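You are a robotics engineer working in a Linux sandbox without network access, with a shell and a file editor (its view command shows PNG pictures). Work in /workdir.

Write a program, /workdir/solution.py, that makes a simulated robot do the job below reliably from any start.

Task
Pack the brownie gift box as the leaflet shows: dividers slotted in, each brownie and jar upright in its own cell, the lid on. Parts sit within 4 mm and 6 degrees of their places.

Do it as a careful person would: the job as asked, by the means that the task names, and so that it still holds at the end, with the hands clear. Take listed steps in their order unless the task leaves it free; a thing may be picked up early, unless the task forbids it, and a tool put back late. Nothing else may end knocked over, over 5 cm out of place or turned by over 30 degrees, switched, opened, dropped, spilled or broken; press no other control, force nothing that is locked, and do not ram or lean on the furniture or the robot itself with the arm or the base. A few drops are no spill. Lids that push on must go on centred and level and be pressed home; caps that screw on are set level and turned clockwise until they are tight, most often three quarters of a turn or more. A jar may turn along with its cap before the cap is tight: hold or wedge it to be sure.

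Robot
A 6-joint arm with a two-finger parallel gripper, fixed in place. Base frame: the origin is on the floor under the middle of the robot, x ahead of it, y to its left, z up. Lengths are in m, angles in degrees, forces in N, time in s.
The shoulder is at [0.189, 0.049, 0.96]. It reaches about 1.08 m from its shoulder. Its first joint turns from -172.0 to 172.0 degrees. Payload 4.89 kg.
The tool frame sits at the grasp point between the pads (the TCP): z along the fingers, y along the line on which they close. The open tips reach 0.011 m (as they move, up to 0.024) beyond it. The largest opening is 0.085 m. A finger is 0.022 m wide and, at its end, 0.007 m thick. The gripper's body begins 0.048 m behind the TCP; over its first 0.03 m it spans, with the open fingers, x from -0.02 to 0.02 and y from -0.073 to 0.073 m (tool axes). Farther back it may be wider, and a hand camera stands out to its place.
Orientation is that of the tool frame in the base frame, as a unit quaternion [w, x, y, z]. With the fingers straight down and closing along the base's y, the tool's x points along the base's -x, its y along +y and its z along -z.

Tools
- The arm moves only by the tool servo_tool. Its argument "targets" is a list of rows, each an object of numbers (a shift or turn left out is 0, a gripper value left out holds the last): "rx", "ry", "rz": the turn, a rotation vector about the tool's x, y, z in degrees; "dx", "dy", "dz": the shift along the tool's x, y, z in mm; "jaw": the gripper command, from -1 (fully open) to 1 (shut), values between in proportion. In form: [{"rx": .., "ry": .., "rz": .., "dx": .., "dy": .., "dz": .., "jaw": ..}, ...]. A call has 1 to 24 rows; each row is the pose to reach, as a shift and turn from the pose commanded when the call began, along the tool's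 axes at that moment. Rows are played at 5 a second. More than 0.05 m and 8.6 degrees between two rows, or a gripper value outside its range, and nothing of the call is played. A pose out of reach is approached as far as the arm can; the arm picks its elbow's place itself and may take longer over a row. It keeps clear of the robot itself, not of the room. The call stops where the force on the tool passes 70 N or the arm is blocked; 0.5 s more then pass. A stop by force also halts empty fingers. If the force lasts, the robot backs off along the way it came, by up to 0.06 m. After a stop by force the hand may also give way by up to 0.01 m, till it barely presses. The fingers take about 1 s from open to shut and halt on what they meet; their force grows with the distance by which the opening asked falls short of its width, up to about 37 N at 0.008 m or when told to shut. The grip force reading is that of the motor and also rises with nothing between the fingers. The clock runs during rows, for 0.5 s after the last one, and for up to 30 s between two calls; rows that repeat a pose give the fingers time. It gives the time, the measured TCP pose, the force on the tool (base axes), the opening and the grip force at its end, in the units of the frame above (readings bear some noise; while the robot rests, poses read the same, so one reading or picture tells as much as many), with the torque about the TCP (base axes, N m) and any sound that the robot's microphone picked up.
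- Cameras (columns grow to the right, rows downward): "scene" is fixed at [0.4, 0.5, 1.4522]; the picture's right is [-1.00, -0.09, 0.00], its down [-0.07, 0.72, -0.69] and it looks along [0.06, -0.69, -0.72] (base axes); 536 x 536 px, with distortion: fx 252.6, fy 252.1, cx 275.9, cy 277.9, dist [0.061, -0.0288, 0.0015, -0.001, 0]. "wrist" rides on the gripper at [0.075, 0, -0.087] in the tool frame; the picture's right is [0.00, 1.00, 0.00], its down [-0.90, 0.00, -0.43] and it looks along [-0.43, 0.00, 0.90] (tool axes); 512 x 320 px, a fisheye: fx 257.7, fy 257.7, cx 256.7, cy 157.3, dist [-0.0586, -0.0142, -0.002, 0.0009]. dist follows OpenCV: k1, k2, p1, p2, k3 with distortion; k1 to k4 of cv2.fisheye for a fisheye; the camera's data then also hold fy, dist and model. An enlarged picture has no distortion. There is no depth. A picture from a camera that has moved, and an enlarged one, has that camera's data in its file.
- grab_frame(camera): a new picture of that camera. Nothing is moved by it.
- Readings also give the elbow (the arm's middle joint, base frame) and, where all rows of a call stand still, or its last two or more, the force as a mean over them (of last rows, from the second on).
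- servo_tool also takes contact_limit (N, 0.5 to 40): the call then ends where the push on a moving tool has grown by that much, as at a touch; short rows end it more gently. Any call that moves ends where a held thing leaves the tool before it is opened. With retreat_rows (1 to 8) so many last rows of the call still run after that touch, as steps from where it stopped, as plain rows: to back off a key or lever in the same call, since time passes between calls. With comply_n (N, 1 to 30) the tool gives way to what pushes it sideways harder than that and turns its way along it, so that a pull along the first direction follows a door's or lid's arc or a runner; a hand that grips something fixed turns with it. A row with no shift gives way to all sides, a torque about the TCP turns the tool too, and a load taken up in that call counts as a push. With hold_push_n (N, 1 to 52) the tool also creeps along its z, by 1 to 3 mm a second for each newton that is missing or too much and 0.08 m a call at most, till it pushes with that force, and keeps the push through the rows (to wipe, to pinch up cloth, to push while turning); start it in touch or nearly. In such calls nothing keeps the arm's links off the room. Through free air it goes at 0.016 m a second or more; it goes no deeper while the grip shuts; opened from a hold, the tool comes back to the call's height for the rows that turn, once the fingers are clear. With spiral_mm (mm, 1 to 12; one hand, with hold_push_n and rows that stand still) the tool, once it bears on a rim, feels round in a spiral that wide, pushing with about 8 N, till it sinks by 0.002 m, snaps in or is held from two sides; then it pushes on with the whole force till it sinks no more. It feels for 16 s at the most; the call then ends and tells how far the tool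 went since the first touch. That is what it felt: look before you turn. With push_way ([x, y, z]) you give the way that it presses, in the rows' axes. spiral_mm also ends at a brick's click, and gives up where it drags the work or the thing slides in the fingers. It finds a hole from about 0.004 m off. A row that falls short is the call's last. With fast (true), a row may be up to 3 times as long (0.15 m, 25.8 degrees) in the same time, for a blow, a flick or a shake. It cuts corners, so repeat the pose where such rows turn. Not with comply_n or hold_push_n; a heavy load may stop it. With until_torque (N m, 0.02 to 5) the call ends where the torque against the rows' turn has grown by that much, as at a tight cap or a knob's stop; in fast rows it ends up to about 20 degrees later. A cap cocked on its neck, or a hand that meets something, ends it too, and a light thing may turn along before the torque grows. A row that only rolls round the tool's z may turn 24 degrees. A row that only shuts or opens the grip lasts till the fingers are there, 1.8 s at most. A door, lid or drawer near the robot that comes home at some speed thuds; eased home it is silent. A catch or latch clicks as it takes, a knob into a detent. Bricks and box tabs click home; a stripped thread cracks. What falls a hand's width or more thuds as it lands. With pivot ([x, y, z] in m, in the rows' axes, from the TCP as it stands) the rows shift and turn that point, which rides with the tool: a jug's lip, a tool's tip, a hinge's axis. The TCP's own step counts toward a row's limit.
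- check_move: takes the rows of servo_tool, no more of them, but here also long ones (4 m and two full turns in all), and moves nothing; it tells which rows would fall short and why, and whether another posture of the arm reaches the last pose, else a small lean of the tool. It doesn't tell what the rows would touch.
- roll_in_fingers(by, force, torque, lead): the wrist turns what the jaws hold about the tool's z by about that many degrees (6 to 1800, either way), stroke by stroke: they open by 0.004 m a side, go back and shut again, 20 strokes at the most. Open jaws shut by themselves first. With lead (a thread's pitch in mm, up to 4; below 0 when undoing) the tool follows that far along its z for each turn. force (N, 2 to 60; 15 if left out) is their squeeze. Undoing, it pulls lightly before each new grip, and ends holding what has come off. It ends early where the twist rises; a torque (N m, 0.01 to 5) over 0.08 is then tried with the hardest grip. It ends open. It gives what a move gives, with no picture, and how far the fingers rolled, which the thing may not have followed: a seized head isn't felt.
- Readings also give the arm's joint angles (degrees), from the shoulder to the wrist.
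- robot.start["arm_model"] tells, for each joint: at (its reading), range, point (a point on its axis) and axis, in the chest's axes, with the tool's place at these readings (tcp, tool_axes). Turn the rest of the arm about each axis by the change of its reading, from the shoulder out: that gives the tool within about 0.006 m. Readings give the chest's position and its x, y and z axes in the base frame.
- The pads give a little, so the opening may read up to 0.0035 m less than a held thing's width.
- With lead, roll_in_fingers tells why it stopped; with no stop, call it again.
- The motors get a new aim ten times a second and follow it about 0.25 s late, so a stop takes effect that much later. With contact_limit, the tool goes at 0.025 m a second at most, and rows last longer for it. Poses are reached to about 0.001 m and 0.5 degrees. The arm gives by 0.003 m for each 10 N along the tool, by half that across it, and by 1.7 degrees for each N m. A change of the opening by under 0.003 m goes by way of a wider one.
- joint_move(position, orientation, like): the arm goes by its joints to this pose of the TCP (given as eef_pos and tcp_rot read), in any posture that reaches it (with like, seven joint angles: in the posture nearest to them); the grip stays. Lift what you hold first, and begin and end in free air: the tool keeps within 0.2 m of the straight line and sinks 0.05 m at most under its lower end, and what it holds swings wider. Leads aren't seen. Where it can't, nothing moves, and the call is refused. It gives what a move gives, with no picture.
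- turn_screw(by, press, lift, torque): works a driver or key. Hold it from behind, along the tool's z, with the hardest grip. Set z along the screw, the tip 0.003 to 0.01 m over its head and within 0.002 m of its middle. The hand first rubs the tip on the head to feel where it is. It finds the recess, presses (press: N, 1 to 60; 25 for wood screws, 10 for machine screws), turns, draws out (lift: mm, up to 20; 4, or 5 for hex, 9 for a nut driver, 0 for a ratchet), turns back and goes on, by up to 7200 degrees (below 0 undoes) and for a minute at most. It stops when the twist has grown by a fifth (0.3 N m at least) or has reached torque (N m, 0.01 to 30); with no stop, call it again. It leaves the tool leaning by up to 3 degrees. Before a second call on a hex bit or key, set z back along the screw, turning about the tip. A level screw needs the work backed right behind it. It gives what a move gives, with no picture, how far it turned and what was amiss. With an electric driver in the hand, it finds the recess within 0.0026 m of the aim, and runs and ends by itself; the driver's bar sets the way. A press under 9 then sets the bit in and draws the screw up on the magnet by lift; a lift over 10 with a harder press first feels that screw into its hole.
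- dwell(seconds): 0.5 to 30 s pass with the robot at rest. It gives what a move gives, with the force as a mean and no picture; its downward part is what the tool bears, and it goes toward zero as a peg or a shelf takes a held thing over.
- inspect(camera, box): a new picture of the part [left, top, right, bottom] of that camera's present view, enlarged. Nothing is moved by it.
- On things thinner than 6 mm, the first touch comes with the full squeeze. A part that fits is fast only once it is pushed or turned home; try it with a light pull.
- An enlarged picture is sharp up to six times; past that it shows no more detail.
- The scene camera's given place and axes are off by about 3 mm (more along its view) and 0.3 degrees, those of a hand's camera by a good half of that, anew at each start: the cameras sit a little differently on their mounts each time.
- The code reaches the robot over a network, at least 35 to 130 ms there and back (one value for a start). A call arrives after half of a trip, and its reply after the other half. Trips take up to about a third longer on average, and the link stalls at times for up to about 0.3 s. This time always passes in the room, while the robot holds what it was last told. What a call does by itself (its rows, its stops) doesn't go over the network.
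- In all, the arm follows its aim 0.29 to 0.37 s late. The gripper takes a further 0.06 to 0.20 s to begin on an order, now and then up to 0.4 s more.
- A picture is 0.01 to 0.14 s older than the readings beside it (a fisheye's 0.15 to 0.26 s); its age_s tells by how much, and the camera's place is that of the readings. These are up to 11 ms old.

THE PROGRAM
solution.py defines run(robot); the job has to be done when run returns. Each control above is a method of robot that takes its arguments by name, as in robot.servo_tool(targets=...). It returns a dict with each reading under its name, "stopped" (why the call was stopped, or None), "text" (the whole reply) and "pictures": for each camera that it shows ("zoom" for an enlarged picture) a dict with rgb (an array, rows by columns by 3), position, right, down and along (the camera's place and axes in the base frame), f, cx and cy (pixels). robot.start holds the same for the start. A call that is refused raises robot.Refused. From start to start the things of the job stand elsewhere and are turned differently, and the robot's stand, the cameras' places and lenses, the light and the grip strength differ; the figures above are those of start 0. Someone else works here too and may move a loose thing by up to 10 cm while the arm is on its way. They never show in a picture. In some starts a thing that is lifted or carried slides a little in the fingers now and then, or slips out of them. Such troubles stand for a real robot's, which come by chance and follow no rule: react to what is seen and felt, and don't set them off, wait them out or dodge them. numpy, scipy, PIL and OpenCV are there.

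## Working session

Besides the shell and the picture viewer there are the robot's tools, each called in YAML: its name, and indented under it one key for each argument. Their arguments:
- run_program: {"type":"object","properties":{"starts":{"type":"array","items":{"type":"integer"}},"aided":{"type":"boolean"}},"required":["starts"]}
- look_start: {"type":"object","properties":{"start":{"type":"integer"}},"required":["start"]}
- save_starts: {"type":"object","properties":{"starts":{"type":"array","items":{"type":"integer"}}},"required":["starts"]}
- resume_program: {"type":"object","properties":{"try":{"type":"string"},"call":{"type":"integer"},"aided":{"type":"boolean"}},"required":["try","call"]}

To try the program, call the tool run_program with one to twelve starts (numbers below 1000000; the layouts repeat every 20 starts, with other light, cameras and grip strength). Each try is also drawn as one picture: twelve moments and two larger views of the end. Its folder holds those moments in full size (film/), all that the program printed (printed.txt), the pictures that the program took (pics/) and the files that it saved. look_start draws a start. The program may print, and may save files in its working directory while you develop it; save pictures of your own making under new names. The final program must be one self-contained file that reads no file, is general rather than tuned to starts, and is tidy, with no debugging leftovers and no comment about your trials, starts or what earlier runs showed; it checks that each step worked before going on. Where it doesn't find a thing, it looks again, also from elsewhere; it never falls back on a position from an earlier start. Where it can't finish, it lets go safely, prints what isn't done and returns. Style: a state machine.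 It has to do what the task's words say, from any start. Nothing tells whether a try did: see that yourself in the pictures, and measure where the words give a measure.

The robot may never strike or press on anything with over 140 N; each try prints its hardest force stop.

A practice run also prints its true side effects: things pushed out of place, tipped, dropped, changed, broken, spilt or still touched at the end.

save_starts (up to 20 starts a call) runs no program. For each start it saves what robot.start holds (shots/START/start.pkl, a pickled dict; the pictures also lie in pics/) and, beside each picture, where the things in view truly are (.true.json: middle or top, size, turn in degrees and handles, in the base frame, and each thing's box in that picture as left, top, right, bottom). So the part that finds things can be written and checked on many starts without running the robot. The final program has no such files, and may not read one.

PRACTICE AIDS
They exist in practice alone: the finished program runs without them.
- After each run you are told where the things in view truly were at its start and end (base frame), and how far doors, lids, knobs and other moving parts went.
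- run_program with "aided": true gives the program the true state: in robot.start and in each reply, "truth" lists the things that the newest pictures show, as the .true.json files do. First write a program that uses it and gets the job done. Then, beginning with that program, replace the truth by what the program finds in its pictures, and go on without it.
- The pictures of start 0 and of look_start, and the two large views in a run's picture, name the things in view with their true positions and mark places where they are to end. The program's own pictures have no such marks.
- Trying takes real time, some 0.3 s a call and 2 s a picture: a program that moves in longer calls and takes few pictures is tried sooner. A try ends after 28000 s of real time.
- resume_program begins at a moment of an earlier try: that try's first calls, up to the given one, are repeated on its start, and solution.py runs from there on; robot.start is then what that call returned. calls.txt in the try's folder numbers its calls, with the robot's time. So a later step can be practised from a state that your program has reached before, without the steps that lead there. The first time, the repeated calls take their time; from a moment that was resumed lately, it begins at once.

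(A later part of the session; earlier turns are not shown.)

```bash
cd /workdir && ./build.sh && cat src/60_parts.py | sed -n 1,260p
```

```text
# ---------------------------------------------------------------- the box and the fixtures
# The box frame lies in the middle of the rim: x across the box, away from the robot, y along it.

TABLE_HEIGHT = 0.74
RIM_HEIGHT, BOX_DEPTH = 46 * MM, 38 * MM
BOX_HALF, BOX_INNER = np.array([82.5, 107.5]) * MM, np.array([73.5, 98.5]) * MM
PITCH, SLOT_WIDTH, SLOT_DEPTH = 50 * MM, 4 * MM, 5.5 * MM
LEAFLET_WIDTH, LEAFLET_HEIGHT, LEAFLET_LEAN = 0.42, 0.30, 30
RACK_HALF, RACK_HEIGHT, RACK_TOP = np.array([55, 84]) * MM, 18 * MM, 40 * MM
RACK_PLACES = [("long", 72 * MM), ("long", 36 * MM), ("short", 0), ("short", -36 * MM), ("short", -72 * MM)]


@functools.cache
def box_outline(slots):
    outline = Outline()
    for axis, side in itertools.product((0, 1), (1, -1)):
        out, along = np.eye(3)[axis] * side, np.eye(3)[1 - axis]
        outer, inner, length = BOX_HALF[axis], BOX_INNER[axis], BOX_HALF[1 - axis] - 6 * MM
        outline.line(out * outer - along * length, out * outer + along * length, 24, out, 1, "rim")
        cells = 4 - axis
        for middle in (np.arange(cells) - (cells - 1) / 2) * PITCH:
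            outline.line(out * inner + along * (middle - 18 * MM), out * inner + along * (middle + 18 * MM),
                         5, -out, 1, "rim", face=-out)
        for middle in (np.arange(cells - 1) - (cells - 2) / 2) * PITCH * slots:
            for wall in (1, -1) * slots:
                at = along * (middle + wall * SLOT_WIDTH / 2)
                outline.line(at + out * (inner + MM), at + out * (inner + SLOT_DEPTH - MM), 3,
                             -along * wall, 1, "slot")
    return outline


def box_walls(box):
    inner, outer = np.array([*BOX_INNER, 0]), np.array([*BOX_HALF, 0])
    return [Block.between(out * inner - along * outer - UP * BOX_DEPTH, (out + along) * outer, box)
            for out, along in SIDES]


def leaflet_outline():
    outline, half = Outline(), LEAFLET_WIDTH / 2
    slope = turn(y=LEAFLET_LEAN)[:3, 2]
    outline.line((0, -half, 0), (0, half, 0), 30, (-1, 0, 0))
    for side in (1, -1):
        foot = np.array([0, side * half, 0])
        outline.line(foot, foot + slope * LEAFLET_HEIGHT / 2, 20, (0, side, 0))
    return outline


# ---------------------------------------------------------------- the loose parts

PAD_HALF_WIDTH = 11 * MM


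class Hold(collections.namedtuple("Hold", "cost yaw tilt twist roll opening width bite offset pivot", defaults=[0])):
    """A way to pinch a part. The fingers close along the part's y axis turned by `yaw`, lean by
    `tilt` about that line, and reach `bite` below the top, `offset` from its middle. They are off
    square by `twist`, and by `roll` about a line `pivot` below the top."""

    def tool(self):
        """The tool in the part's frame."""
        along = PAD_HALF_WIDTH * np.sin(np.radians(self.tilt))
        askew = turn(z=self.twist) @ about(-self.pivot * UP, turn(x=self.roll))
        return (turn(z=self.yaw) @ askew @ shift(along - self.offset, 0, abs(along) - self.bite)
                @ FINGERS_DOWN @ turn(y=-self.tilt) @ shift(z=-tip_reach(self.width)))


class Part:
    """A loose thing of the job. Its frame lies in the middle of its top face."""

    turns = (0, 180)
    play = 3.5 * MM  # by how much the opening may differ from a hold's width

    def __init__(self, kind, place):
        self.kind, self.pose = kind, place
        self.blocks = [Block.between((*-self.half, -self.height), (*self.half, 0), place)]

    def at(self, place):
        return type(self)(self.kind, place)

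    def bounds(self, margin=0.0):
        return apply(self.blocks[0].frame, corners(self.blocks[0].half + (margin, margin, 0)))

    def top(self):
        grid = np.array([(x, y, 0) for x in np.linspace(-1, 1, 6) for y in np.linspace(-1, 1, 4)])
        return apply(self.pose, grid * (*self.half - MM, 0))

    def approach(self, tool, distance):
        """The pose from which the tool comes in to take hold."""
        return shift(z=distance) @ tool

    def squeeze(self, hold):
        """The opening to ask for."""
        return 0.0

    def closed(self, hold):
        """What a hold becomes as the closing fingers square the part."""
        return hold._replace(twist=0)

    def shown_by(self, fit, views, white):
        """Whether what was fitted is this part."""
        return fit.support("top", "seam") > 0.5

    def slid(self, view, frame, slides, swings):
        """Poses that the part may have slid to between the fingers."""
        return [shift(*slide * MM) @ about(frame[:3, 3], turn(*view.tool[:3, 1] * swing)) @ frame
                for slide in slides for swing in swings]


class Divider(Part):
    height, press, slack = 35 * MM, 12, 16 * MM

    def __init__(self, kind, place):
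        self.half = np.array([103 if kind == "long" else 78, 1.5]) * MM
        self.outline = self.shape(*self.half)
        super().__init__(kind, place)

    @staticmethod
    @functools.cache
    def shape(length, skin):
        outline = Outline()
        for side in (1, -1):
            for start in np.arange(-2, 2) * PITCH:
                a, b = np.clip([start + 6 * MM, start + PITCH - 6 * MM], 9 * MM - length, length - 9 * MM)
                outline.line((a, side * skin, 0), (b, side * skin, 0), 8, (0, side, 0), tag="top")
            for end in (length, -length):
                outline.line((0.92 * end, side * skin, 0), (end, side * skin, 0), 3, (0, side, 0), tag="tip")
            outline.line((side * length, -skin / 2, 0), (side * length, skin / 2, 0), 4, (side, 0, 0),
                         tag="end", face=(side, 0, 1))
        return outline

    def holds(self):
        offset = PITCH / 2 if self.kind == "long" else 0
        return [Hold(0, yaw, 0, 0, 0, 16 * MM, 3 * MM, 18 * MM, offset) for yaw in self.turns]

    def shown_by(self, fit, views, white):
        return fit.support("top") > 0.35 and golden(views, self.at(fit.pose).top(), white) > 0.6

    def fit_ends(self, views, start, spread, reaches, blocks=()):
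        """Slides the outline along the divider until it ends where the divider does."""
        fits = {x: Fit(views, self.outline, start @ shift(x * MM), spread, reaches, blocks) for x in range(-12, 13, 4)}
        return fits[max(fits, key=lambda x: sum(map(fits[x].support, ("top", "tip", "end"))) - abs(x) / 60)]

    def fit_standing(self, views, blocks):
        starts = [self.pose @ shift(y=y * MM) @ turn(z=yaw) for y in range(-9, 10) for yaw in np.linspace(-5, 5, 21)]
        rough = starts[np.argmax(sum(self.outline.scan(view, starts, MM) for view in views))]
        return self.fit_ends(views, rough, (4, 1, 0.3, 0.01, 0.01, 0.5), (1.5, 1.2, 0.8), blocks)

    def fit_held(self, view):
        return self.fit_ends([view], self.pose, (3, 2, 0.01, 0.01, 0.01, 1), (2.5, 1.2, 0.6, 0.4))

    def fit_seated(self, view, blocks):
        starts = [self.pose @ shift(y=y * MM) for y in (0, 1, -1)]
        return best_fit([view], self.outline, starts, (1, 1, 0.01, 0.01, 0.01, 1), (1.5, 1, 0.7), blocks)


class Fallen(Divider):
    """A divider that has been dropped and rests in any attitude."""

    middle = -Divider.height / 2 * UP

    @staticmethod
    @functools.cache
    def shape(length, skin):
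        outline, down = Outline(), -Divider.height * UP
        x, y, _ = np.eye(3)
        notches, span = ((-1, 0, 1), (0.1, 0.45)) if length > BOX_HALF[0] else ((-0.5, 0.5), (0.55, 0.9))
        for face, side in itertools.product((y, -y), (1, -1)):
            end, edge = face * skin + side * length * x, face * skin + (side < 0) * down
            outline.silhouette(end, end + down, 10, (face, side * x), 0, "end")
            outline.silhouette(edge - length * x, edge + length * x, 24, (face, side * UP), 0, "side")
            for notch in notches:
                wall = face * skin + (notch * PITCH + side * SLOT_WIDTH / 2) * x
                outline.line(wall + span[0] * down, wall + span[1] * down, 3, -side * x, tag="notch", face=face)
        return outline

    def holds(self):
        """By the top if a finger gets behind it, or else flat, by its two long edges."""
        usual, *_ = super().holds()
        holds = []
        for yaw in self.turns:
            for offset, roll in itertools.product((usual.offset, PITCH), (0, 15, -15, 30, -30, 45, -45, 52, -52)):
                holds.append(Hold(abs(roll) / 10 + 4 * (offset > usual.offset), yaw, 0, 0, roll,
                                  round(16 + 0.3 * abs(roll)) * MM, usual.width, (16 + 0.08 * abs(roll)) * MM,
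                                  offset, 15 * MM))
        return holds + self.flat_holds() * int(lean(self.pose) > 45)

    def flat_holds(self):
        """The hand comes straight down, or leans a little with the divider if that lies on a slope."""
        holds, offsets = [], np.linspace(-1, 1, 9) * (self.half[0] - 8 * MM)
        for yaw in self.turns:
            _, y, z = (self.pose @ turn(z=yaw))[2, :3]
            slope = np.clip(np.degrees(np.arctan2(abs(y), z)) - 90, -28, 28)
            skews = [(0, slope - np.copysign(7, slope))] * int(abs(slope) > 10) + [(1, slope)]
            for (extra, skew), (cost, bite), tilt, offset in itertools.product(
                    skews, ((10, 24), (14, 16)), (0, 20, -20), offsets):
                holds.append(Hold(cost + extra + abs(offset) / 0.03 + abs(tilt) / 10, yaw, tilt, 0,
                                  np.copysign(90 + skew, -y), self.height + 10 * MM,
                                  self.height * np.cos(np.radians(skew)), (bite + 0.3 * abs(skew)) * MM,
                                  offset, self.height / 2))
        return holds

    @staticmethod
    def flat(hold):
        return abs(hold.roll) > 60

    def approach(self, tool, distance):
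        return tool @ shift(z=-distance)

    def squeeze(self, hold):
        return self.flat(hold) * (hold.width - 4 * MM)

    def closed(self, hold):
        return hold._replace(roll=np.copysign(90, hold.roll) * self.flat(hold))

    def covered(self, frames, gold):
        """For each of many poses, how much of a GoldMap's gold the divider would cover."""
        x, z = np.meshgrid(np.linspace(-1, 1, 41)[1::2] * self.half[0], np.linspace(0, -self.height, 15)[1::2])
        points = np.array([apply(frame, np.stack([x, 0 * x, z], -1).reshape(-1, 3)) for frame in frames])
        ray = (gold.view.eye - points) @ frames[:, :3, :3]
        area = np.abs(ray) @ (0, self.height, 2 * self.half[1]) / np.linalg.norm(ray, axis=-1) ** 3
        return (gold.at(points) * area).sum(1)

    def fit_anyhow(self, golds, blocks):
        """A random search that narrows in on the gold, then a fit of the edges with either one as the top."""
        best = np.array([self.pose @ about(self.middle, turn(x=roll)) for roll in range(0, 180, 15)])
        random = np.random.default_rng(0)
        for spread in np.outer(0.75 ** np.arange(8), (10, 8, 8, 12, 5, 5)):
            moves = np.array([about(self.middle, nudge(change)) for change in random.normal(0, spread, (600, 6))])
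            frames = np.concatenate([best, np.resize(best, moves.shape) @ moves])
            best = frames[np.argsort(-sum(self.covered(frames, gold) for gold in golds))[:12]]
        starts = [frame @ about(self.middle, turn(x=roll)) for frame in best[::4] for roll in (0, 180)]
        starts = [start for start in starts if lean(start) < 150]
        return best_fit([gold.view for gold in golds], self.outline, starts, (3, 3, 3, 6, 2, 2), (4, 2.5, 1.2), blocks)


class Sweet(Part):
    """A brownie or a jar."""

    turns, press, slack = (0, 90, 180, 270), 0, 2.5 * MM

    def __init__(self, kind, place):
        self.round = kind == "jar"
        self.width, self.height = (39 * MM, 34 * MM) if self.round else (41 * MM, 30 * MM)
        self.half, self.outline = np.full(2, self.width / 2), self.shape(self.round)
        super().__init__(kind, place)

    @staticmethod
    @functools.cache
    def shape(round_, glare=False):
        if round_:
            outline = Outline().ring(19 * MM, 0, "top", UP, 0.8 * MM).ring(19 * MM, -8.7 * MM, "seam", -UP)
            outline.ring(19.65 * MM, -15.8 * MM, "side", sign=1).ring(19.65 * MM, -27 * MM, "side", sign=-1)
            return outline.ring(19.65 * MM, -34 * MM, "side", -UP, 4 * MM)
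        half = (20.1 * MM, 20.1 * MM)
        outline = Outline().slab(half, -1.1 * MM, -5.2 * MM, 1.5 * MM, ("top", "", "seam"))
        if glare:
            outline.rectangle((18.6 * MM, 18.6 * MM), 0, 8, 1, "glare")
        return outline.slab(half, -5.2 * MM, -30 * MM, 1.5 * MM, ("", "side", "side"))

    def resting(self, spot, attitude):
```

run_program:
  starts: [155]

```text
start 155: the program ran to its end; ended at 696 s after 627 calls; force stops 0; side effects: none; picture: runs/065_start155/film.png
truly, at the start (base frame, m): long gold divider middle [0.578, 0.253, 0.762], turned -6.0 degrees; long gold divider middle [0.575, 0.217, 0.762], turned -6.0 degrees; short gold divider middle [0.571, 0.182, 0.762], turned -6.0 degrees; short gold divider middle [0.568, 0.146, 0.762], turned -6.0 degrees; short gold divider middle [0.564, 0.11, 0.762], turned -6.0 degrees; toffee sauce jar middle [0.674, -0.354, 0.763], turned 112.0 degrees; toffee sauce jar middle [0.808, -0.16, 0.757], turned 52.0 degrees; toffee brownie middle [0.896, -0.509, 0.755], turned -40.0 degrees; toffee brownie middle [0.508, -0.036, 0.755], turned -4.0 degrees; toffee brownie middle [0.505, -0.25, 0.758], turned -21.0 degrees; toffee brownie middle [0.616, -0.512, 0.755], turned 134.0 degrees; pistachio brownie middle [0.649, -0.26, 0.761], turned -165.0 degrees; pistachio brownie middle [0.508, -0.499, 0.755], turned -129.0 degrees; raspberry brownie middle [0.718, -0.509, 0.755], turned 168.0 degrees; raspberry brownie middle [0.536, -0.118, 0.757], turned -169.0 degrees; blondie middle [0.793, -0.302, 0.761], turned 11.0 degrees
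truly, at the end (base frame, m): long gold divider middle [0.636, -0.091, 0.765], turned -90.0 degrees; long gold divider middle [0.686, -0.091, 0.765], turned -90.0 degrees; short gold divider middle [0.661, -0.141, 0.765], turned 0.0 degrees; short gold divider middle [0.661, -0.041, 0.765], turned 0.0 degrees; toffee sauce jar middle [0.661, -0.118, 0.765], turned 118.0 degrees; toffee sauce jar middle [0.661, -0.065, 0.765], turned 49.0 degrees; toffee brownie middle [0.66, -0.165, 0.763], turned -94.0 degrees; toffee brownie middle [0.71, -0.067, 0.763], turned 0.0 degrees; toffee brownie middle [0.61, -0.116, 0.763], turned 0.0 degrees; toffee brownie middle [0.66, -0.015, 0.763], turned 92.0 degrees; pistachio brownie middle [0.711, -0.117, 0.763], turned 179.0 degrees; pistachio brownie middle [0.61, -0.064, 0.763], turned -1.0 degrees; raspberry brownie middle [0.611, -0.165, 0.763], turned -179.0 degrees; raspberry brownie middle [0.71, -0.018, 0.763], turned -180.0 degrees; blondie middle [0.612, -0.015, 0.763], turned 0.0 degrees; blondie middle [0.711, -0.167, 0.763], turned 180.0 degrees
The box is packed and its lid is on.
```

```bash
cd /workdir && cp final_064.py solution.py && ls runs/065_start155 && grep -n -i "setback\|plan toffee\|MAP\|wall\|leaflet" runs/065_start155/log.txt | head -60
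```

```text
box.pkl
calls.txt
film
film.png
log.txt
pics
printed.txt
solution.py
start.pkl
states.pkl
views.pkl
66:      MAP 18 ['long', 'long', 'shor', 'shor', 'shor', 'lid', 'toff', 'jar', 'toff', 'pist', 'toff', 'toff', 'jar', 'rasp', 'pist', 'rasp', 'blon', 'blon']
332:      plan toffee 22.4 (0.0, 270.0, 0.0, 0.0, 0.0, 0.055, 0.041, 0.012, 0.0, 0.0)
333:      plan toffee 4.0 (6.9, 270.0, 30.0, -12.0, 0.0, 0.057, 0.041, 0.012, 0.0, 0.0)
334:      plan toffee 3.8 (7.4, 270.0, 50.0, -12.0, 0.0, 0.062, 0.041, 0.012, 0.0, 0.0)
335:      plan toffee 20.8 (0.0, 270.0, 0.0, 0.0, 0.0, 0.055, 0.041, 0.012, 0.0, 0.0)
341:      plan toffee 20.9 (0.0, 270.0, 0.0, 0.0, 0.0, 0.055, 0.041, 0.012, 0.0, 0.0)
377:      plan toffee 22.4 (0.0, 270.0, 0.0, 0.0, 0.0, 0.055, 0.041, 0.012, 0.0, 0.0)
378:      plan toffee 4.0 (6.9, 270.0, 30.0, -12.0, 0.0, 0.057, 0.041, 0.012, 0.0, 0.0)
379:      plan toffee 3.8 (7.4, 270.0, 50.0, -12.0, 0.0, 0.062, 0.041, 0.012, 0.0, 0.0)
385:      plan toffee 22.0 (0.0, 270.0, 0.0, 0.0, 0.0, 0.055, 0.041, 0.012, 0.0, 0.0)
421:      plan toffee 4.0 (6.9, 270.0, 30.0, -12.0, 0.0, 0.057, 0.041, 0.012, 0.0, 0.0)
422:      plan toffee 3.8 (7.4, 270.0, 50.0, -12.0, 0.0, 0.062, 0.041, 0.012, 0.0, 0.0)
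429:      plan toffee 5.0 (5.4, 270.0, 30.0, -12.0, 0.0, 0.062, 0.041, 0.012, 0.0, 0.0)
466:      plan toffee 3.8 (7.4, 270.0, 50.0, -12.0, 0.0, 0.062, 0.041, 0.012, 0.0, 0.0)
472:      plan toffee 4.3 (5.4, 270.0, 30.0, -12.0, 0.0, 0.062, 0.041, 0.012, 0.0, 0.0)
522:SETBACK 445.1 grasp pistachio the part did not come along None [ -10. -170.  117.]
728:SETBACK 604.0 carry blondie a move was cut short stopped in row 10: the held th [ 49. -77. 111.]
```

```bash
cd /workdir && sed -n 260,411p src/60_parts.py; cat src/65_find.py
```

```text
    def resting(self, spot, attitude):
        """The pose in which the sweet rests on this spot: upright, on a side or upside down."""
        tall = self.width if abs(attitude[2, 2]) < 0.5 else self.height
        return shift(*spot + tall / 2 * UP) @ attitude @ shift(z=self.height / 2)

    def holds(self):
        yaws, twists = (range(0, 360, 15), (0,)) if self.round else (self.turns, (0, 12, -12, 24, -24))
        return [Hold(abs(tilt) / 10 + abs(twist) / 5 + abs(roll) / 3 + 1.5 * (margin < 14), yaw, tilt, twist, roll,
                     self.width + round(margin + 0.6 * abs(twist) + 0.3 * abs(roll)) * MM, self.width, 12 * MM, 0)
                for yaw, tilt, twist, roll, margin in itertools.product(
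                    yaws, range(-50, 51, 10), twists, (0, 8, -8, 16, -16), (14, 9))]

    def squeeze(self, hold):
        return hold.width - 4 * MM

    def shown_by(self, fit, views, white):
        return (fit.support("top", "seam") > 0.5
                and sweet_kind(views, fit.pose, self.round, white, ()) in (None, self.kind))

    def fit_standing(self, views, blocks):
        middle = shift(z=-self.height / 2)
        upright = shift(*self.pose[:3, 3]) @ turn(z=heading(self.pose))
        starts = [self.pose] + [upright @ shift(z=z * MM) for z in (0, 4, -4)]
        starts += [upright @ middle @ turn(*8 * out) @ inv(middle) for out, _ in SIDES]
        return best_fit(views, self.outline, starts, (6, 6, 6, 8, 8, 5), (6, 4, 2.5, 1.2), blocks)

    def fit_held(self, view):
        starts = self.slid(view, self.pose, np.outer((0, -4, -8), UP), (0, 10, -10, 20, -20))
        rough = best_fit([view], self.outline, starts, (6, 6, 6, 8, 8, 5), (6, 4, 2.5, 1.2, 0.8)).pose
        across = unit(np.cross(view.tool[:3, 1], rough[:3, 3] - view.eye))
        starts = self.slid(view, rough, np.outer((0, 3, -3), across), (0, 5, -5, 12, -12))
        return best_fit([view], self.outline, starts, (6, 6, 6, 8, 8, 5), (2.5, 1.5, 1, 0.8))

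    def fit_seated(self, view, blocks):
        starts = [self.pose @ shift(x * MM, y * MM) for x in (0, 2, -2) for y in (0, 2, -2)]
        starts += [] if self.round else [self.pose @ turn(z=yaw) for yaw in (6, -6)]
        outline, spin = self.shape(self.round, glare=self.kind == "toffee"), 0.01 if self.round else 4
        return best_fit([view], outline, starts, (2, 2, 0.01, 0.01, 0.01, spin), (2, 1.2, 0.8), blocks)


class Toppled(Sweet):
    """A sweet that lies on a side or upside down. Its own top still carries its frame."""

    @staticmethod
    @functools.cache
    def shape(round_):
        if round_:
            outline = copy.copy(Sweet.shape(round_))
            for out, _ in SIDES:
                outline.line(-1 * MM * UP, -8 * MM * UP, 2, out, radius=19 * MM)
                outline.line(-13 * MM * UP, -30 * MM * UP, 4, out, radius=19.65 * MM)
            return outline
        outline = Outline().slab((20.1 * MM, 20.1 * MM), -1.1 * MM, -30 * MM, 1.5 * MM, ("top", "side", "side"))
        for out, along in SIDES:
            middle = out * 20.1 * MM - 5.2 * MM * UP
            outline.line(middle - along * 18 * MM, middle + along * 18 * MM, 12, -UP, 1, "seam", out)
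        return outline

    def holds(self):
        """Holds that lean by about 45 degrees allow a quarter turn; the others just move the sweet."""
        holds = []
        for yaw, side, slant in itertools.product(self.turns, (1, -1), (45, 35, 55, 20, 0)):
            tilt = 90 * round(lean(self.pose) / 90) - slant
            bite = 12 * MM if tilt < 120 else self.height - 12 * MM + 2 * PAD_HALF_WIDTH * np.sin(np.radians(tilt))
            if abs((self.pose @ turn(z=yaw))[2, 1]) < 0.5:
                holds.append(Hold(abs(slant - 45) / 5, yaw, side * tilt, 0, 0, self.width + 14 * MM,
                                  self.width, bite, side * 3 * MM))
        return holds

    def shown_by(self, fit, views, white):
        return fit.support() > 0.45

    def fit_among(self, views, attitudes, reach, blocks):
        """The best fit in any of these attitudes, on the table within `reach` of the present place."""
        spot = np.append(apply(self.pose, -self.height / 2 * UP)[:2], TABLE_HEIGHT + 3 * MM)
        steps = np.arange(-reach, reach + MM, 3 * MM)
        shifts, starts = np.array([shift(x, y) for x in steps for y in steps]), []
        for attitude in attitudes:
            frames = shifts @ self.resting(spot, attitude)
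            scores = sum(self.outline.scan(view, frames, 2 * MM) for view in views)
            starts.append((scores.max(), frames[scores.argmax()]))
        starts = [frame for _, frame in sorted(starts, key=lambda start: -start[0])[:12]]
        starts += [self.pose] * int(lean(self.pose) > 45)
        return best_fit(views, self.outline, starts, (4, 4, 4, 6, 6, 0.01 if self.round else 6), (4, 2.5, 1.2), blocks)

    def fit_unknown(self, views, blocks):
        attitudes = [turn(z=yaw) @ turn(y=tip) for tip, span in ((90, 360), (180, 90)) for yaw in range(0, span, 10)]
        return self.fit_among(views, attitudes, 24 * MM, blocks)

    def fit_standing(self, views, blocks):
        attitudes = [turn(z=yaw) @ pose(self.pose[:3, :3]) for yaw in (0, 8, -8, 16, -16)]
        return self.fit_among(views, attitudes, 12 * MM, blocks)


class Lodged(Toppled):
    """A sweet that has dropped onto the box in an unknown attitude. Its frame lies a little above
    the dividers, with y across the narrow way of its outline."""

    play, bite = 14 * MM, 6 * MM

    def holds(self):
        return [Hold(cost, yaw + side, 0, 0, 0, 75 * MM, 42 * MM, self.bite, 0)
                for cost, yaw in enumerate((0, 90, 45, -45)) for side in (0, 180)]

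    def squeeze(self, hold):
        return hold.width - self.play - 2 * MM


class Lid(Part):
    half, height, border = np.array([85.5, 110.5]) * MM, 18 * MM, 18.45 * MM
    press, slack = 20, 9 * MM
    bow = np.array([25, 8.9, 22]) * MM
    outline = (Outline().slab(half, 0, -height, 0, ("top", "", "side"))
               .rectangle(half - border, 0, 16, 1, "top"))

    def __init__(self, kind, place):
        super().__init__(kind, place)
        self.blocks.append(Block.between(self.bow * (-1, -1, 0), self.bow, place))

    def holds(self):
        return [Hold(abs(tilt) / 10 + 3 * (yaw % 180 > 0), yaw, tilt, 0, 0, width + 16 * MM, width, -4 * MM, 0)
                for yaw, width in zip((0, 90, 180, 270), 2 * self.bow[[1, 0, 1, 0]]) for tilt in range(-50, 51, 5)]

    def fit_standing(self, views, blocks):
        return Fit(views, self.outline, self.pose, (8, 8, 3, 2, 2, 4), (9, 5, 2.5, 1.2), blocks)

    def fit_anyhow(self, views, blocks):
        """Allows for a lid that has been dropped and lies propped up on something."""
        starts = [self.pose @ turn(x, y) for x in (0, 12, -12) for y in (0, 12, -12)]
        return best_fit(views, self.outline, starts, (15, 15, 15, 8, 8, 5), (15, 12, 9, 5, 2.5, 1.2), blocks)

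    def fit_held(self, view):
        starts = self.slid(view, self.pose, np.outer((0, -6), UP), (0, 6, -6, 12, -12))
        return best_fit([view], self.outline, starts, (6, 6, 6, 6, 6, 3), (6, 4, 2.5, 1.2, 0.8))

    def fit_seated(self, view, blocks):
        return self.fit_standing([view], blocks)


def packing_order():
    """The leaflet's steps: each part with its place in the box frame."""
    level = shift(z=Divider.height - BOX_DEPTH)
    steps = [Divider("long", level @ shift(x * PITCH) @ turn(z=90)) for x in (-0.5, 0.5)]
    steps += [Divider("short", level @ shift(y=y * PITCH)) for y in (0, -1, 1)]
    cells = dict(jar=[(0, 0.5)], toffee=[(1, 0.5), (0, 1.5)], pistachio=[(1, -0.5)],
                 raspberry=[(1, 1.5)], blondie=[(1, -1.5)])
    for kind, places in cells.items():
        for place, side in itertools.product(places, (1, -1)):
            sweet = Sweet(kind, shift(*side * PITCH * np.array(place), -BOX_DEPTH))
            steps.append(sweet.at(sweet.pose @ shift(z=sweet.height)))
    return steps + [Lid("lid", shift(z=2 * MM))]

# ---------------------------------------------------------------- finding things

WHITE_OVER_TABLE = np.array([0.10, 0.08])
HUES = {"raspberry": (-10, 30), "toffee": (-75, -35), "jar": (-92, -68), "pistachio": (-120, -80)}


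def tints(image):
    """Red and blue against green, from log colours: these do not change with shade."""
    return image[..., ::2] - image[..., 1:2]


def along_lines(image, lines, yaw, chart):
    return cv2.filter2D(image.astype(np.float32), -1, line_kernel(lines, yaw, chart.step),
                        borderType=cv2.BORDER_CONSTANT)


def find_box(views, chart, yaws, count=1):
    """The places that best match the box's bright rim: (score, pose)."""
    bands = [rectangle_scores(image.mean(2), valid, chart, (BOX_HALF + BOX_INNER) / 2, 9 * MM, 0.15, yaws)
             for image, valid in (view.flatten(chart) for view in views)]
    return peaks((np.maximum(band, 0).sum(0) for band in zip(*bands)), chart, yaws, 0.1, count)


def fit_box(views, guess):
    """The box's exact pose, together with the camera's place on its mount."""
    starts = [guess] + [guess @ shift(*corner) for corner in corners(4 * MM)]
    return best_fit(views, box_outline(True), starts, (5, 5, 5, 0.01, 0.01, 2), (6, 4, 2.5, 1.5, 1, 0.7),
                    calibrate=True)


def find_white(view, table):
    """The tint that white has in this light, judged from the green table around the box."""
    image, valid = view.flatten(Chart(table, (-0.2, 0.2), (-0.45, 0.45), 4 * MM))
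    found = tints(image)[valid]
    rank = np.argsort(found[:, 0])
    return np.median(found[rank[len(rank) // 10:len(rank) // 3]], 0) + WHITE_OVER_TABLE


def bare_table(views, chart, white):
    """1 where the chart shows the table's green, -1 where it shows something else."""
    total = 0
    for view in views:
        image, valid = view.flatten(chart)
        red = tints(cv2.blur(image, (3, 3)))[..., 0] - white[0]
        total = total + np.clip(-1 - red / (WHITE_OVER_TABLE[0] / 2), -1, 1) * valid
    return np.clip(total, -1, 1)


def find_side_walls(views, table, white):
    """Blocks for whatever stands beyond the table's ends, as far as these are in view."""
    chart = Chart(table, (-0.18, 0.18), (-0.8, 0.8), 2 * MM)
    green = bare_table(views, chart, white)
    y = chart.local[0, :, 1][(green > 0).mean(0) > 0.15]
    return [Block.between((-0.2, end, -0.1), (1, end + side, 1), table)
            for end, side in ((y.min(), -1), (y.max(), 1))]


def find_leaflet(views, table, white):
    chart, yaws = Chart(table, (0.05, 0.5), (-0.6, 0.5), 4 * MM), np.arange(-30, 31, 2.0)
    green, half = bare_table(views, chart, white), LEAFLET_WIDTH / 2
    lines = [((x, -half), (x, half), weight) for x, weight in ((-0.01, 0.3), (0.01, -0.2), (0.04, -0.2))]
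    lines += [((0, side * (half + gap)), (0.03, side * (half + gap)), weight)
              for side in (1, -1) for gap, weight in ((0.015, 0.075), (-0.01, -0.075))]
    (score, place), = peaks((along_lines(green, lines, yaw, chart) for yaw in yaws), chart, yaws, 0.1, 1)
    return Fit(views, leaflet_outline(), place, (15, 15, 0.1, 0.01, 0.01, 3), (8, 4, 2)).pose if score > 0.4 else None


def goldness(colours, white):
    return np.clip((white[1] - tints(colours)[..., 1]) / 0.5, 0, 1)


def golden(views, points, white):
    """How golden these points look, from 0 to 1, in the view that shows it best."""
    return max((goldness(logs(view.sample(view.project(points))), white)[seen].mean()
                for view in views if (seen := view.sees(points)).mean() > 0.5), default=0)


def find_rack(views, chart, yaws, white, blocks, covers, places, doubt):
    """The rack's frame at the dividers' tops, given the places that still hold a divider."""
    gold, count = 0, 0
    for view in views:
        image, valid = view.flatten(chart, blocks, covers)
        gold = gold + goldness(image, white) * valid
        count = count + valid
    gold, lines = gold / np.maximum(count, 1), []
    for kind, y in places:
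        half = Divider(kind, np.eye(4)).half[0]
        lines += [((-half, y), (half, y), 1)] + [((-half, y + gap), (half, y + gap), -0.3) for gap in (-0.018, 0.018)]
        for side, (gap, weight) in itertools.product((1, -1), ((-0.012, 0.2), (0.012, -0.2))):
            lines.append(((side * half, y), (side * (half + gap), y), weight))
    scores = (along_lines(gold, lines, yaw, chart) / len(places) - doubt for yaw in yaws)
    (score, place), = peaks(scores, chart, yaws, 0.1, 1)
    DBG.log('      rack', round(score, 2), DBG.P(place))  # DBG
    return place if score > 0.35 else None


class GoldMap:
    """Where a view shows gold (1) or something else (-1); 0 over the given blocks and out of view."""

    def __init__(self, view, white, blocks):
        red, blue = np.moveaxis(tints(logs(cv2.blur(view.colour, (3, 3)))) - white, -1, 0)
        gold = np.clip((-blue - np.maximum(0.24, 1.9 * red)) / 0.08, -1, 1) * view.free_mask(blocks)
        self.view, self.map = view, gold.astype(np.float32)

    def at(self, points):
        pixels = self.view.project(points)
        return lookup(self.map, pixels) * self.view.inside(pixels)


def find_fallen(golds, charts, kind):
    """A divider at the likeliest place on these charts, where all views show a golden streak, or None."""
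    half, yaws, found = Divider(kind, np.eye(4)).half[0], np.arange(0, 180, 4.0), []
    lines = [((-half, y), (half, y), weight) for y, weight in ((0, 0.8), (-0.012, 0.1), (0.012, 0.1))]
    lines += [((side * half, 0), (side * (half + 0.02), 0), -0.1) for side in (1, -1)]
    for chart in charts:
        votes = np.array([gold.at(chart.points) for gold in golds])
        share = votes.sum(0) / np.maximum(np.abs(votes).sum(0), 1)
        found += peaks((along_lines(share, lines, yaw, chart) for yaw in yaws), chart, yaws, 0.1, 1)
    score, place = max(found, key=lambda peak: peak[0])
    DBG.log('      fallen', round(score, 2), DBG.P(place))  # DBG
    return Fallen(kind, place @ shift(*-Fallen.middle)) if score > 0.3 else None


def find_lid(views, charts, blocks):
    """The lid, in a list, if it lies near one of these charts."""
    found, yaws = [], np.arange(-90, 90, 3.0)
    for chart in charts:
        bands = [rectangle_scores(tints(image)[..., 0], valid, chart, Lid.half - Lid.border / 2, Lid.border, 0.25, yaws)
                 for image, valid in (view.flatten(chart, blocks) for view in views)]
        found += peaks((np.max(band, 0) for band in zip(*bands)), chart, yaws, 0.1, 1)
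    score, place = max(found, key=lambda peak: peak[0])
    fit = Lid("lid", place).fit_anyhow(views, blocks)
    DBG.log('      lid', round(score, 2), round(fit.support("top"), 2), DBG.P(fit.pose))  # DBG
    return [Lid("lid", fit.pose)] if score > 0.45 and fit.support("top") > 0.5 else []


def sweet_shapes(view, chart, blocks):
    """Places on the chart's plane that are bordered like a brownie or a jar: (score, pose, round)."""
    chart = chart.seen_in(view)
    if chart is None:
        return []
    image, valid = view.flatten(chart, blocks)
    slope_x, slope_y = np.gradient(cv2.GaussianBlur(image, (0, 0), 0.8), axis=(0, 1))
    yaws, half, radius = np.arange(0, 90, 7.5), 20.1 * MM, 19 * MM
    squares, arcs = [], np.zeros((4, *valid.shape))
    for yaw in yaws:
        c, s = np.cos(np.radians(yaw)), np.sin(np.radians(yaw))
        first, second = (np.sqrt(np.square(slope_x * p + slope_y * q) @ np.ones(3)) for p, q in ((c, s), (-s, c)))
        square = 1
        for side in range(4):
            edge, angle = np.tanh(np.maximum((first - second) * (-1) ** side, 0) / 0.08) * valid, yaw + 90 * side
            square = square * (0.03 + along_lines(edge, [((half, -0.017), (half, 0.017), 1)], angle, chart))
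            arcs[side] += along_lines(edge, [((radius, -MM), (radius, MM), 1 / len(yaws))], angle, chart)
        squares.append(square)
    stacks = {False: np.array(squares), True: (arcs + 0.03).prod(0, keepdims=True)}
    return [(score, place, round_) for round_, scores in stacks.items()
            for score, place in peaks(np.abs(scores) ** 0.25, chart, yaws, 0.012, 25) if score > 0.55]


def top_kind(view, place, round_, white):
    """Names a sweet by its top in one view, as (saturation, kind or None).
    Glare bleaches a glossy top but for its border, so the hue is taken from the richest colours."""
    chart = Chart(place, (-0.01975, 0.02), (-0.01975, 0.02), MM / 2)
    colours, local = (cv2.resize(grid, (40, 40), interpolation=cv2.INTER_AREA)
                      for grid in (logs(view.sample(view.project(chart.points))), chart.local))
    reach = np.linalg.norm(local, 2 if round_ else np.inf, axis=-1) + round_ * MM
    tint, inner, whole = tints(colours) - white, reach < 16 * MM, reach < 20 * MM
    saturation = np.hypot(*np.median(tint[inner], 0))
    rich = colours[whole][np.argsort(np.linalg.norm(tint[whole], axis=1))[-60:]]
    richest = np.median(tints(rich), 0) - white
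    hue, kinds = np.degrees(np.arctan2(richest[1], richest[0])), ["jar"]
    if not round_:
        relief = (colours - median_filter(colours, (9, 9, 1)))[inner]
        sector = (np.arctan2(local[..., 1], local[..., 0])[inner] // (np.pi / 4)).astype(int) % 8
        sprinkled = (np.bincount(sector, np.abs(relief).max(1) > 0.08) > 3).sum() >= 7
        if not sprinkled or np.median(colours[inner].max(1)) < np.median(rich.max(1)) - 0.44:
            return saturation, None  # a side or the bottom, with at most a strip of topping
        darkest = np.percentile(relief[:, 1], 4)
        if darkest < -0.38 and saturation < 0.33 and -78 < hue < -25:
            return saturation, "blondie"
        kinds = ["raspberry", "pistachio"] * int(darkest < -0.2) + ["toffee"] * int(darkest > -0.4)
    kinds = [kind for kind in kinds if HUES[kind][0] < hue < HUES[kind][1] and np.hypot(*richest) > 0.35]
    return saturation, next(iter(kinds), None)


def sweet_kind(views, place, round_, white, blocks):
    """Names a sweet by the view in which glare bleaches it least."""
    top = apply(place, corners([0.012, 0.012, 0]))
    names = [top_kind(view, place, round_, white) for view in views if view.sees(top, blocks).all()]
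    return max(names, key=lambda name: name[0], default=(0, None))[1]


def find_sweets(views, chart, white, blocks, known=()):
    """The sweets other than the known parts that stand about upright, with their tops near the chart."""
    shapes, found = [shape for view in views for shape in sweet_shapes(view, chart, blocks)], []

    def taken(place):
        middle = apply(place, -15 * MM * UP)
        return any(block.distance(middle) < 8 * MM for block in blocks) or any(
            part.blocks[0].distance(middle) < (18 if isinstance(part, Divider) else 12) * MM
            for part in (*known, *found))

    for score, place, round_ in sorted(shapes, key=lambda shape: -shape[0]):
        if taken(place) or score < 0.8 and sweet_kind(views, place, round_, white, blocks) is None:
            continue
        fit = Sweet("jar" if round_ else "brownie", place).fit_standing(views, blocks)
        kind = sweet_kind(views, fit.pose, round_, white, blocks)
        DBG.log('      shape', round(score, 2), kind, np.round(fit.pose[:3, 3], 3), round(fit.support("top", "seam"), 2), round(fit.support("side"), 2))  # DBG
        needed = max(0.5, 1.35 - score if kind in ("toffee", "jar") else 0)
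        if kind and fit.support("top", "seam") > needed and not taken(fit.pose):
            found.append(Sweet(kind, fit.pose))
            found[-1].fit, found[-1].score = fit, score  # DBG
    return found


def find_strays(views, chart, white, blocks):
    """Places on the chart where something brown or golden shows that the blocks do not account for."""
    warm, count = 0, 0
    blocks = [Block(block.frame, block.half + 4 * MM) for block in blocks]
    for view in views:
        image, valid = view.flatten(chart, blocks)
        warm = warm + valid * ((tints(image) - white) @ (1, -1) > 0.25)
        count = count + valid
    share = cv2.blur(warm / np.maximum(count, 1), (int(30 * MM / chart.step),) * 2)
    DBG.log('      strays', [(round(score, 2), np.round(place[:2, 3], 3)) for score, place in peaks(share[None], chart, [0], 0.06, 4)])  # DBG
    return [place for score, place in peaks(share[None], chart, [0], 0.06, 4) if score > 0.3]


def find_lodged(before, after, box, kind):
    """A sweet at the patch of the box in which two views from the same place differ, or None."""
    chart = Chart(box @ shift(z=8 * MM), (-0.12, 0.12), (-0.145, 0.145), MM)
    (old, old_valid), (new, new_valid) = before.flatten(chart), after.flatten(chart)
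    grain = [cv2.blur(np.abs(image - cv2.medianBlur(image, 5)).mean(-1), (11, 11)) for image in (old, new)]
    change = cv2.blur(new - old, (3, 3))
    changed = (np.abs(tints(change)).max(-1) > 0.1) | (np.abs(change).min(-1) > 0.5) | (grain[1] > 0.02 + 2 * grain[0])
    changed = cv2.morphologyEx((changed & old_valid & new_valid).astype(np.float32), cv2.MORPH_OPEN, np.ones((5, 5)))
    DBG.mask = changed  # DBG
    share = cv2.blur(changed, (35, 35)) * (np.abs(chart.local[..., :2]) < BOX_HALF).all(-1)
    (score, place), = peaks(share[None], chart, [0], 0.1, 1)
    DBG.log('      lodged', before.n, after.n, round(score, 2), DBG.P(inv(box) @ place))  # DBG
    if score < 0.3:
        return None
    patch = chart.local[(changed > 0) & (np.linalg.norm(chart.points - place[:3, 3], axis=-1) < 40 * MM)]
    middle, size, yaw = cv2.minAreaRect(patch[:, :2].astype(np.float32))
    place = shift(*middle, Divider.height - BOX_DEPTH + MM + Lodged.bite) @ turn(z=yaw + 90 * (size[0] < size[1]))
    DBG.log('      patch', np.round(np.array([*middle, *size]) * 1000), round(yaw))  # DBG
    return Lodged(kind, box @ place) if (np.abs(middle) < BOX_HALF + 5 * MM).all() else None
```

```bash
cd /workdir && sed -n 1,60p runs/064_start155/calls.txt | cut -c1-170; echo ...; sed -n 355,470p runs/064_start155/calls.txt | cut -c1-170; ls runs/064_start155/pics | wc -l
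```

```text
1 3.4 s check_move
2 6.1 s servo_tool
3 6.2 s inspect
4 6.3 s grab_frame
5 6.6 s check_move
6 9.1 s servo_tool
7 9.1 s inspect
8 9.2 s check_move
9 13.3 s servo_tool
10 13.3 s inspect
11 13.4 s check_move
12 18.9 s servo_tool
13 20.4 s servo_tool
14 20.4 s inspect
15 20.5 s check_move
16 24.6 s servo_tool
17 24.6 s inspect
18 25.9 s check_move
19 25.9 s check_move
20 28.2 s servo_tool
21 28.3 s inspect
22 28.3 s check_move
23 28.4 s check_move
24 31.1 s servo_tool
25 31.1 s inspect
26 31.2 s check_move
27 31.2 s check_move
28 33.9 s servo_tool
29 34.0 s inspect
30 34.0 s check_move
31 34.1 s check_move
32 36.8 s servo_tool
33 36.8 s inspect
34 36.9 s check_move
35 37.0 s check_move
36 39.9 s servo_tool
37 39.9 s inspect
38 39.9 s check_move
39 40.0 s check_move
40 42.7 s servo_tool
41 42.7 s inspect
42 72.8 s check_move
43 72.9 s check_move
44 75.6 s servo_tool
45 75.6 s inspect
46 75.9 s check_move
47 76.0 s check_move
48 79.9 s servo_tool
49 79.9 s inspect
50 89.0 s check_move
51 89.1 s check_move
52 91.8 s servo_tool
53 91.8 s inspect
54 92.4 s check_move
55 92.5 s check_move
56 93.8 s servo_tool
57 95.9 s servo_tool
58 97.8 s servo_tool
59 99.5 s servo_tool
60 99.6 s check_move
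...
355 436.4 s servo_tool
356 436.4 s inspect
357 438.1 s servo_tool
358 439.0 s servo_tool
359 439.0 s check_move
360 439.1 s check_move
361 441.8 s servo_tool
362 441.8 s inspect
363 441.9 s inspect
364 442.0 s check_move
365 442.1 s check_move
366 446.2 s servo_tool
367 446.2 s inspect
368 448.1 s servo_tool
369 448.1 s check_move
370 448.2 s check_move
371 451.7 s servo_tool
372 451.7 s inspect
373 454.1 s servo_tool
374 454.2 s check_move
375 454.2 s check_move
376 455.5 s servo_tool
377 455.5 s inspect
378 458.1 s check_move
379 458.3 s check_move
380 458.4 s check_move
381 458.7 s check_move
382 464.2 s servo_tool
383 466.1 s servo_tool
384 468.8 s servo_tool
385 471.3 s servo_tool
386 477.7 s servo_tool
387 480.0 s servo_tool
388 480.0 s check_move
389 480.1 s check_move
390 480.1 s check_move
391 480.2 s check_move
392 480.3 s check_move
393 480.4 s check_move
394 480.4 s check_move
395 485.7 s servo_tool
396 485.8 s inspect
397 486.2 s check_move
398 486.3 s check_move
399 488.6 s servo_tool
400 488.6 s inspect
401 490.2 s check_move
402 490.2 s check_move
403 492.9 s servo_tool
404 493.0 s inspect
405 495.1 s check_move
406 495.2 s check_move
407 498.3 s servo_tool
408 498.4 s inspect
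409 499.8 s check_move
410 499.9 s check_move
411 502.6 s servo_tool
412 502.6 s inspect
413 504.5 s check_move
414 504.6 s check_move
415 508.1 s servo_tool
416 508.1 s inspect
417 509.9 s check_move
418 510.0 s check_move
419 512.7 s servo_tool
420 512.7 s inspect
421 514.9 s check_move
422 515.1 s check_move
423 520.0 s servo_tool
424 520.0 s inspect
425 520.5 s check_move
426 520.5 s check_move
427 521.8 s servo_tool
428 521.8 s inspect
429 532.2 s servo_tool
430 532.2 s check_move
431 532.3 s check_move
432 534.2 s servo_tool
433 534.2 s inspect
434 536.5 s servo_tool
435 536.5 s check_move
436 536.6 s check_move
437 537.9 s servo_tool
438 537.9 s inspect
439 540.6 s check_move
440 540.8 s check_move
441 541.0 s check_move
442 541.2 s check_move
443 546.9 s servo_tool
444 548.8 s servo_tool
445 551.5 s servo_tool
446 553.9 s servo_tool
447 560.2 s servo_tool
448 562.5 s servo_tool
449 562.6 s check_move
450 562.6 s check_move
451 562.7 s check_move
452 562.7 s check_move
453 562.8 s check_move
454 562.9 s check_move
455 562.9 s check_move
456 563.0 s check_move
457 563.1 s check_move
458 563.2 s check_move
459 568.7 s servo_tool
460 570.0 s servo_tool
461 570.0 s inspect
462 570.5 s check_move
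463 570.6 s check_move
464 574.9 s servo_tool
465 574.9 s inspect
466 578.1 s servo_tool
467 578.2 s check_move
468 578.2 s check_move
469 581.9 s servo_tool
470 581.9 s inspect
216
```

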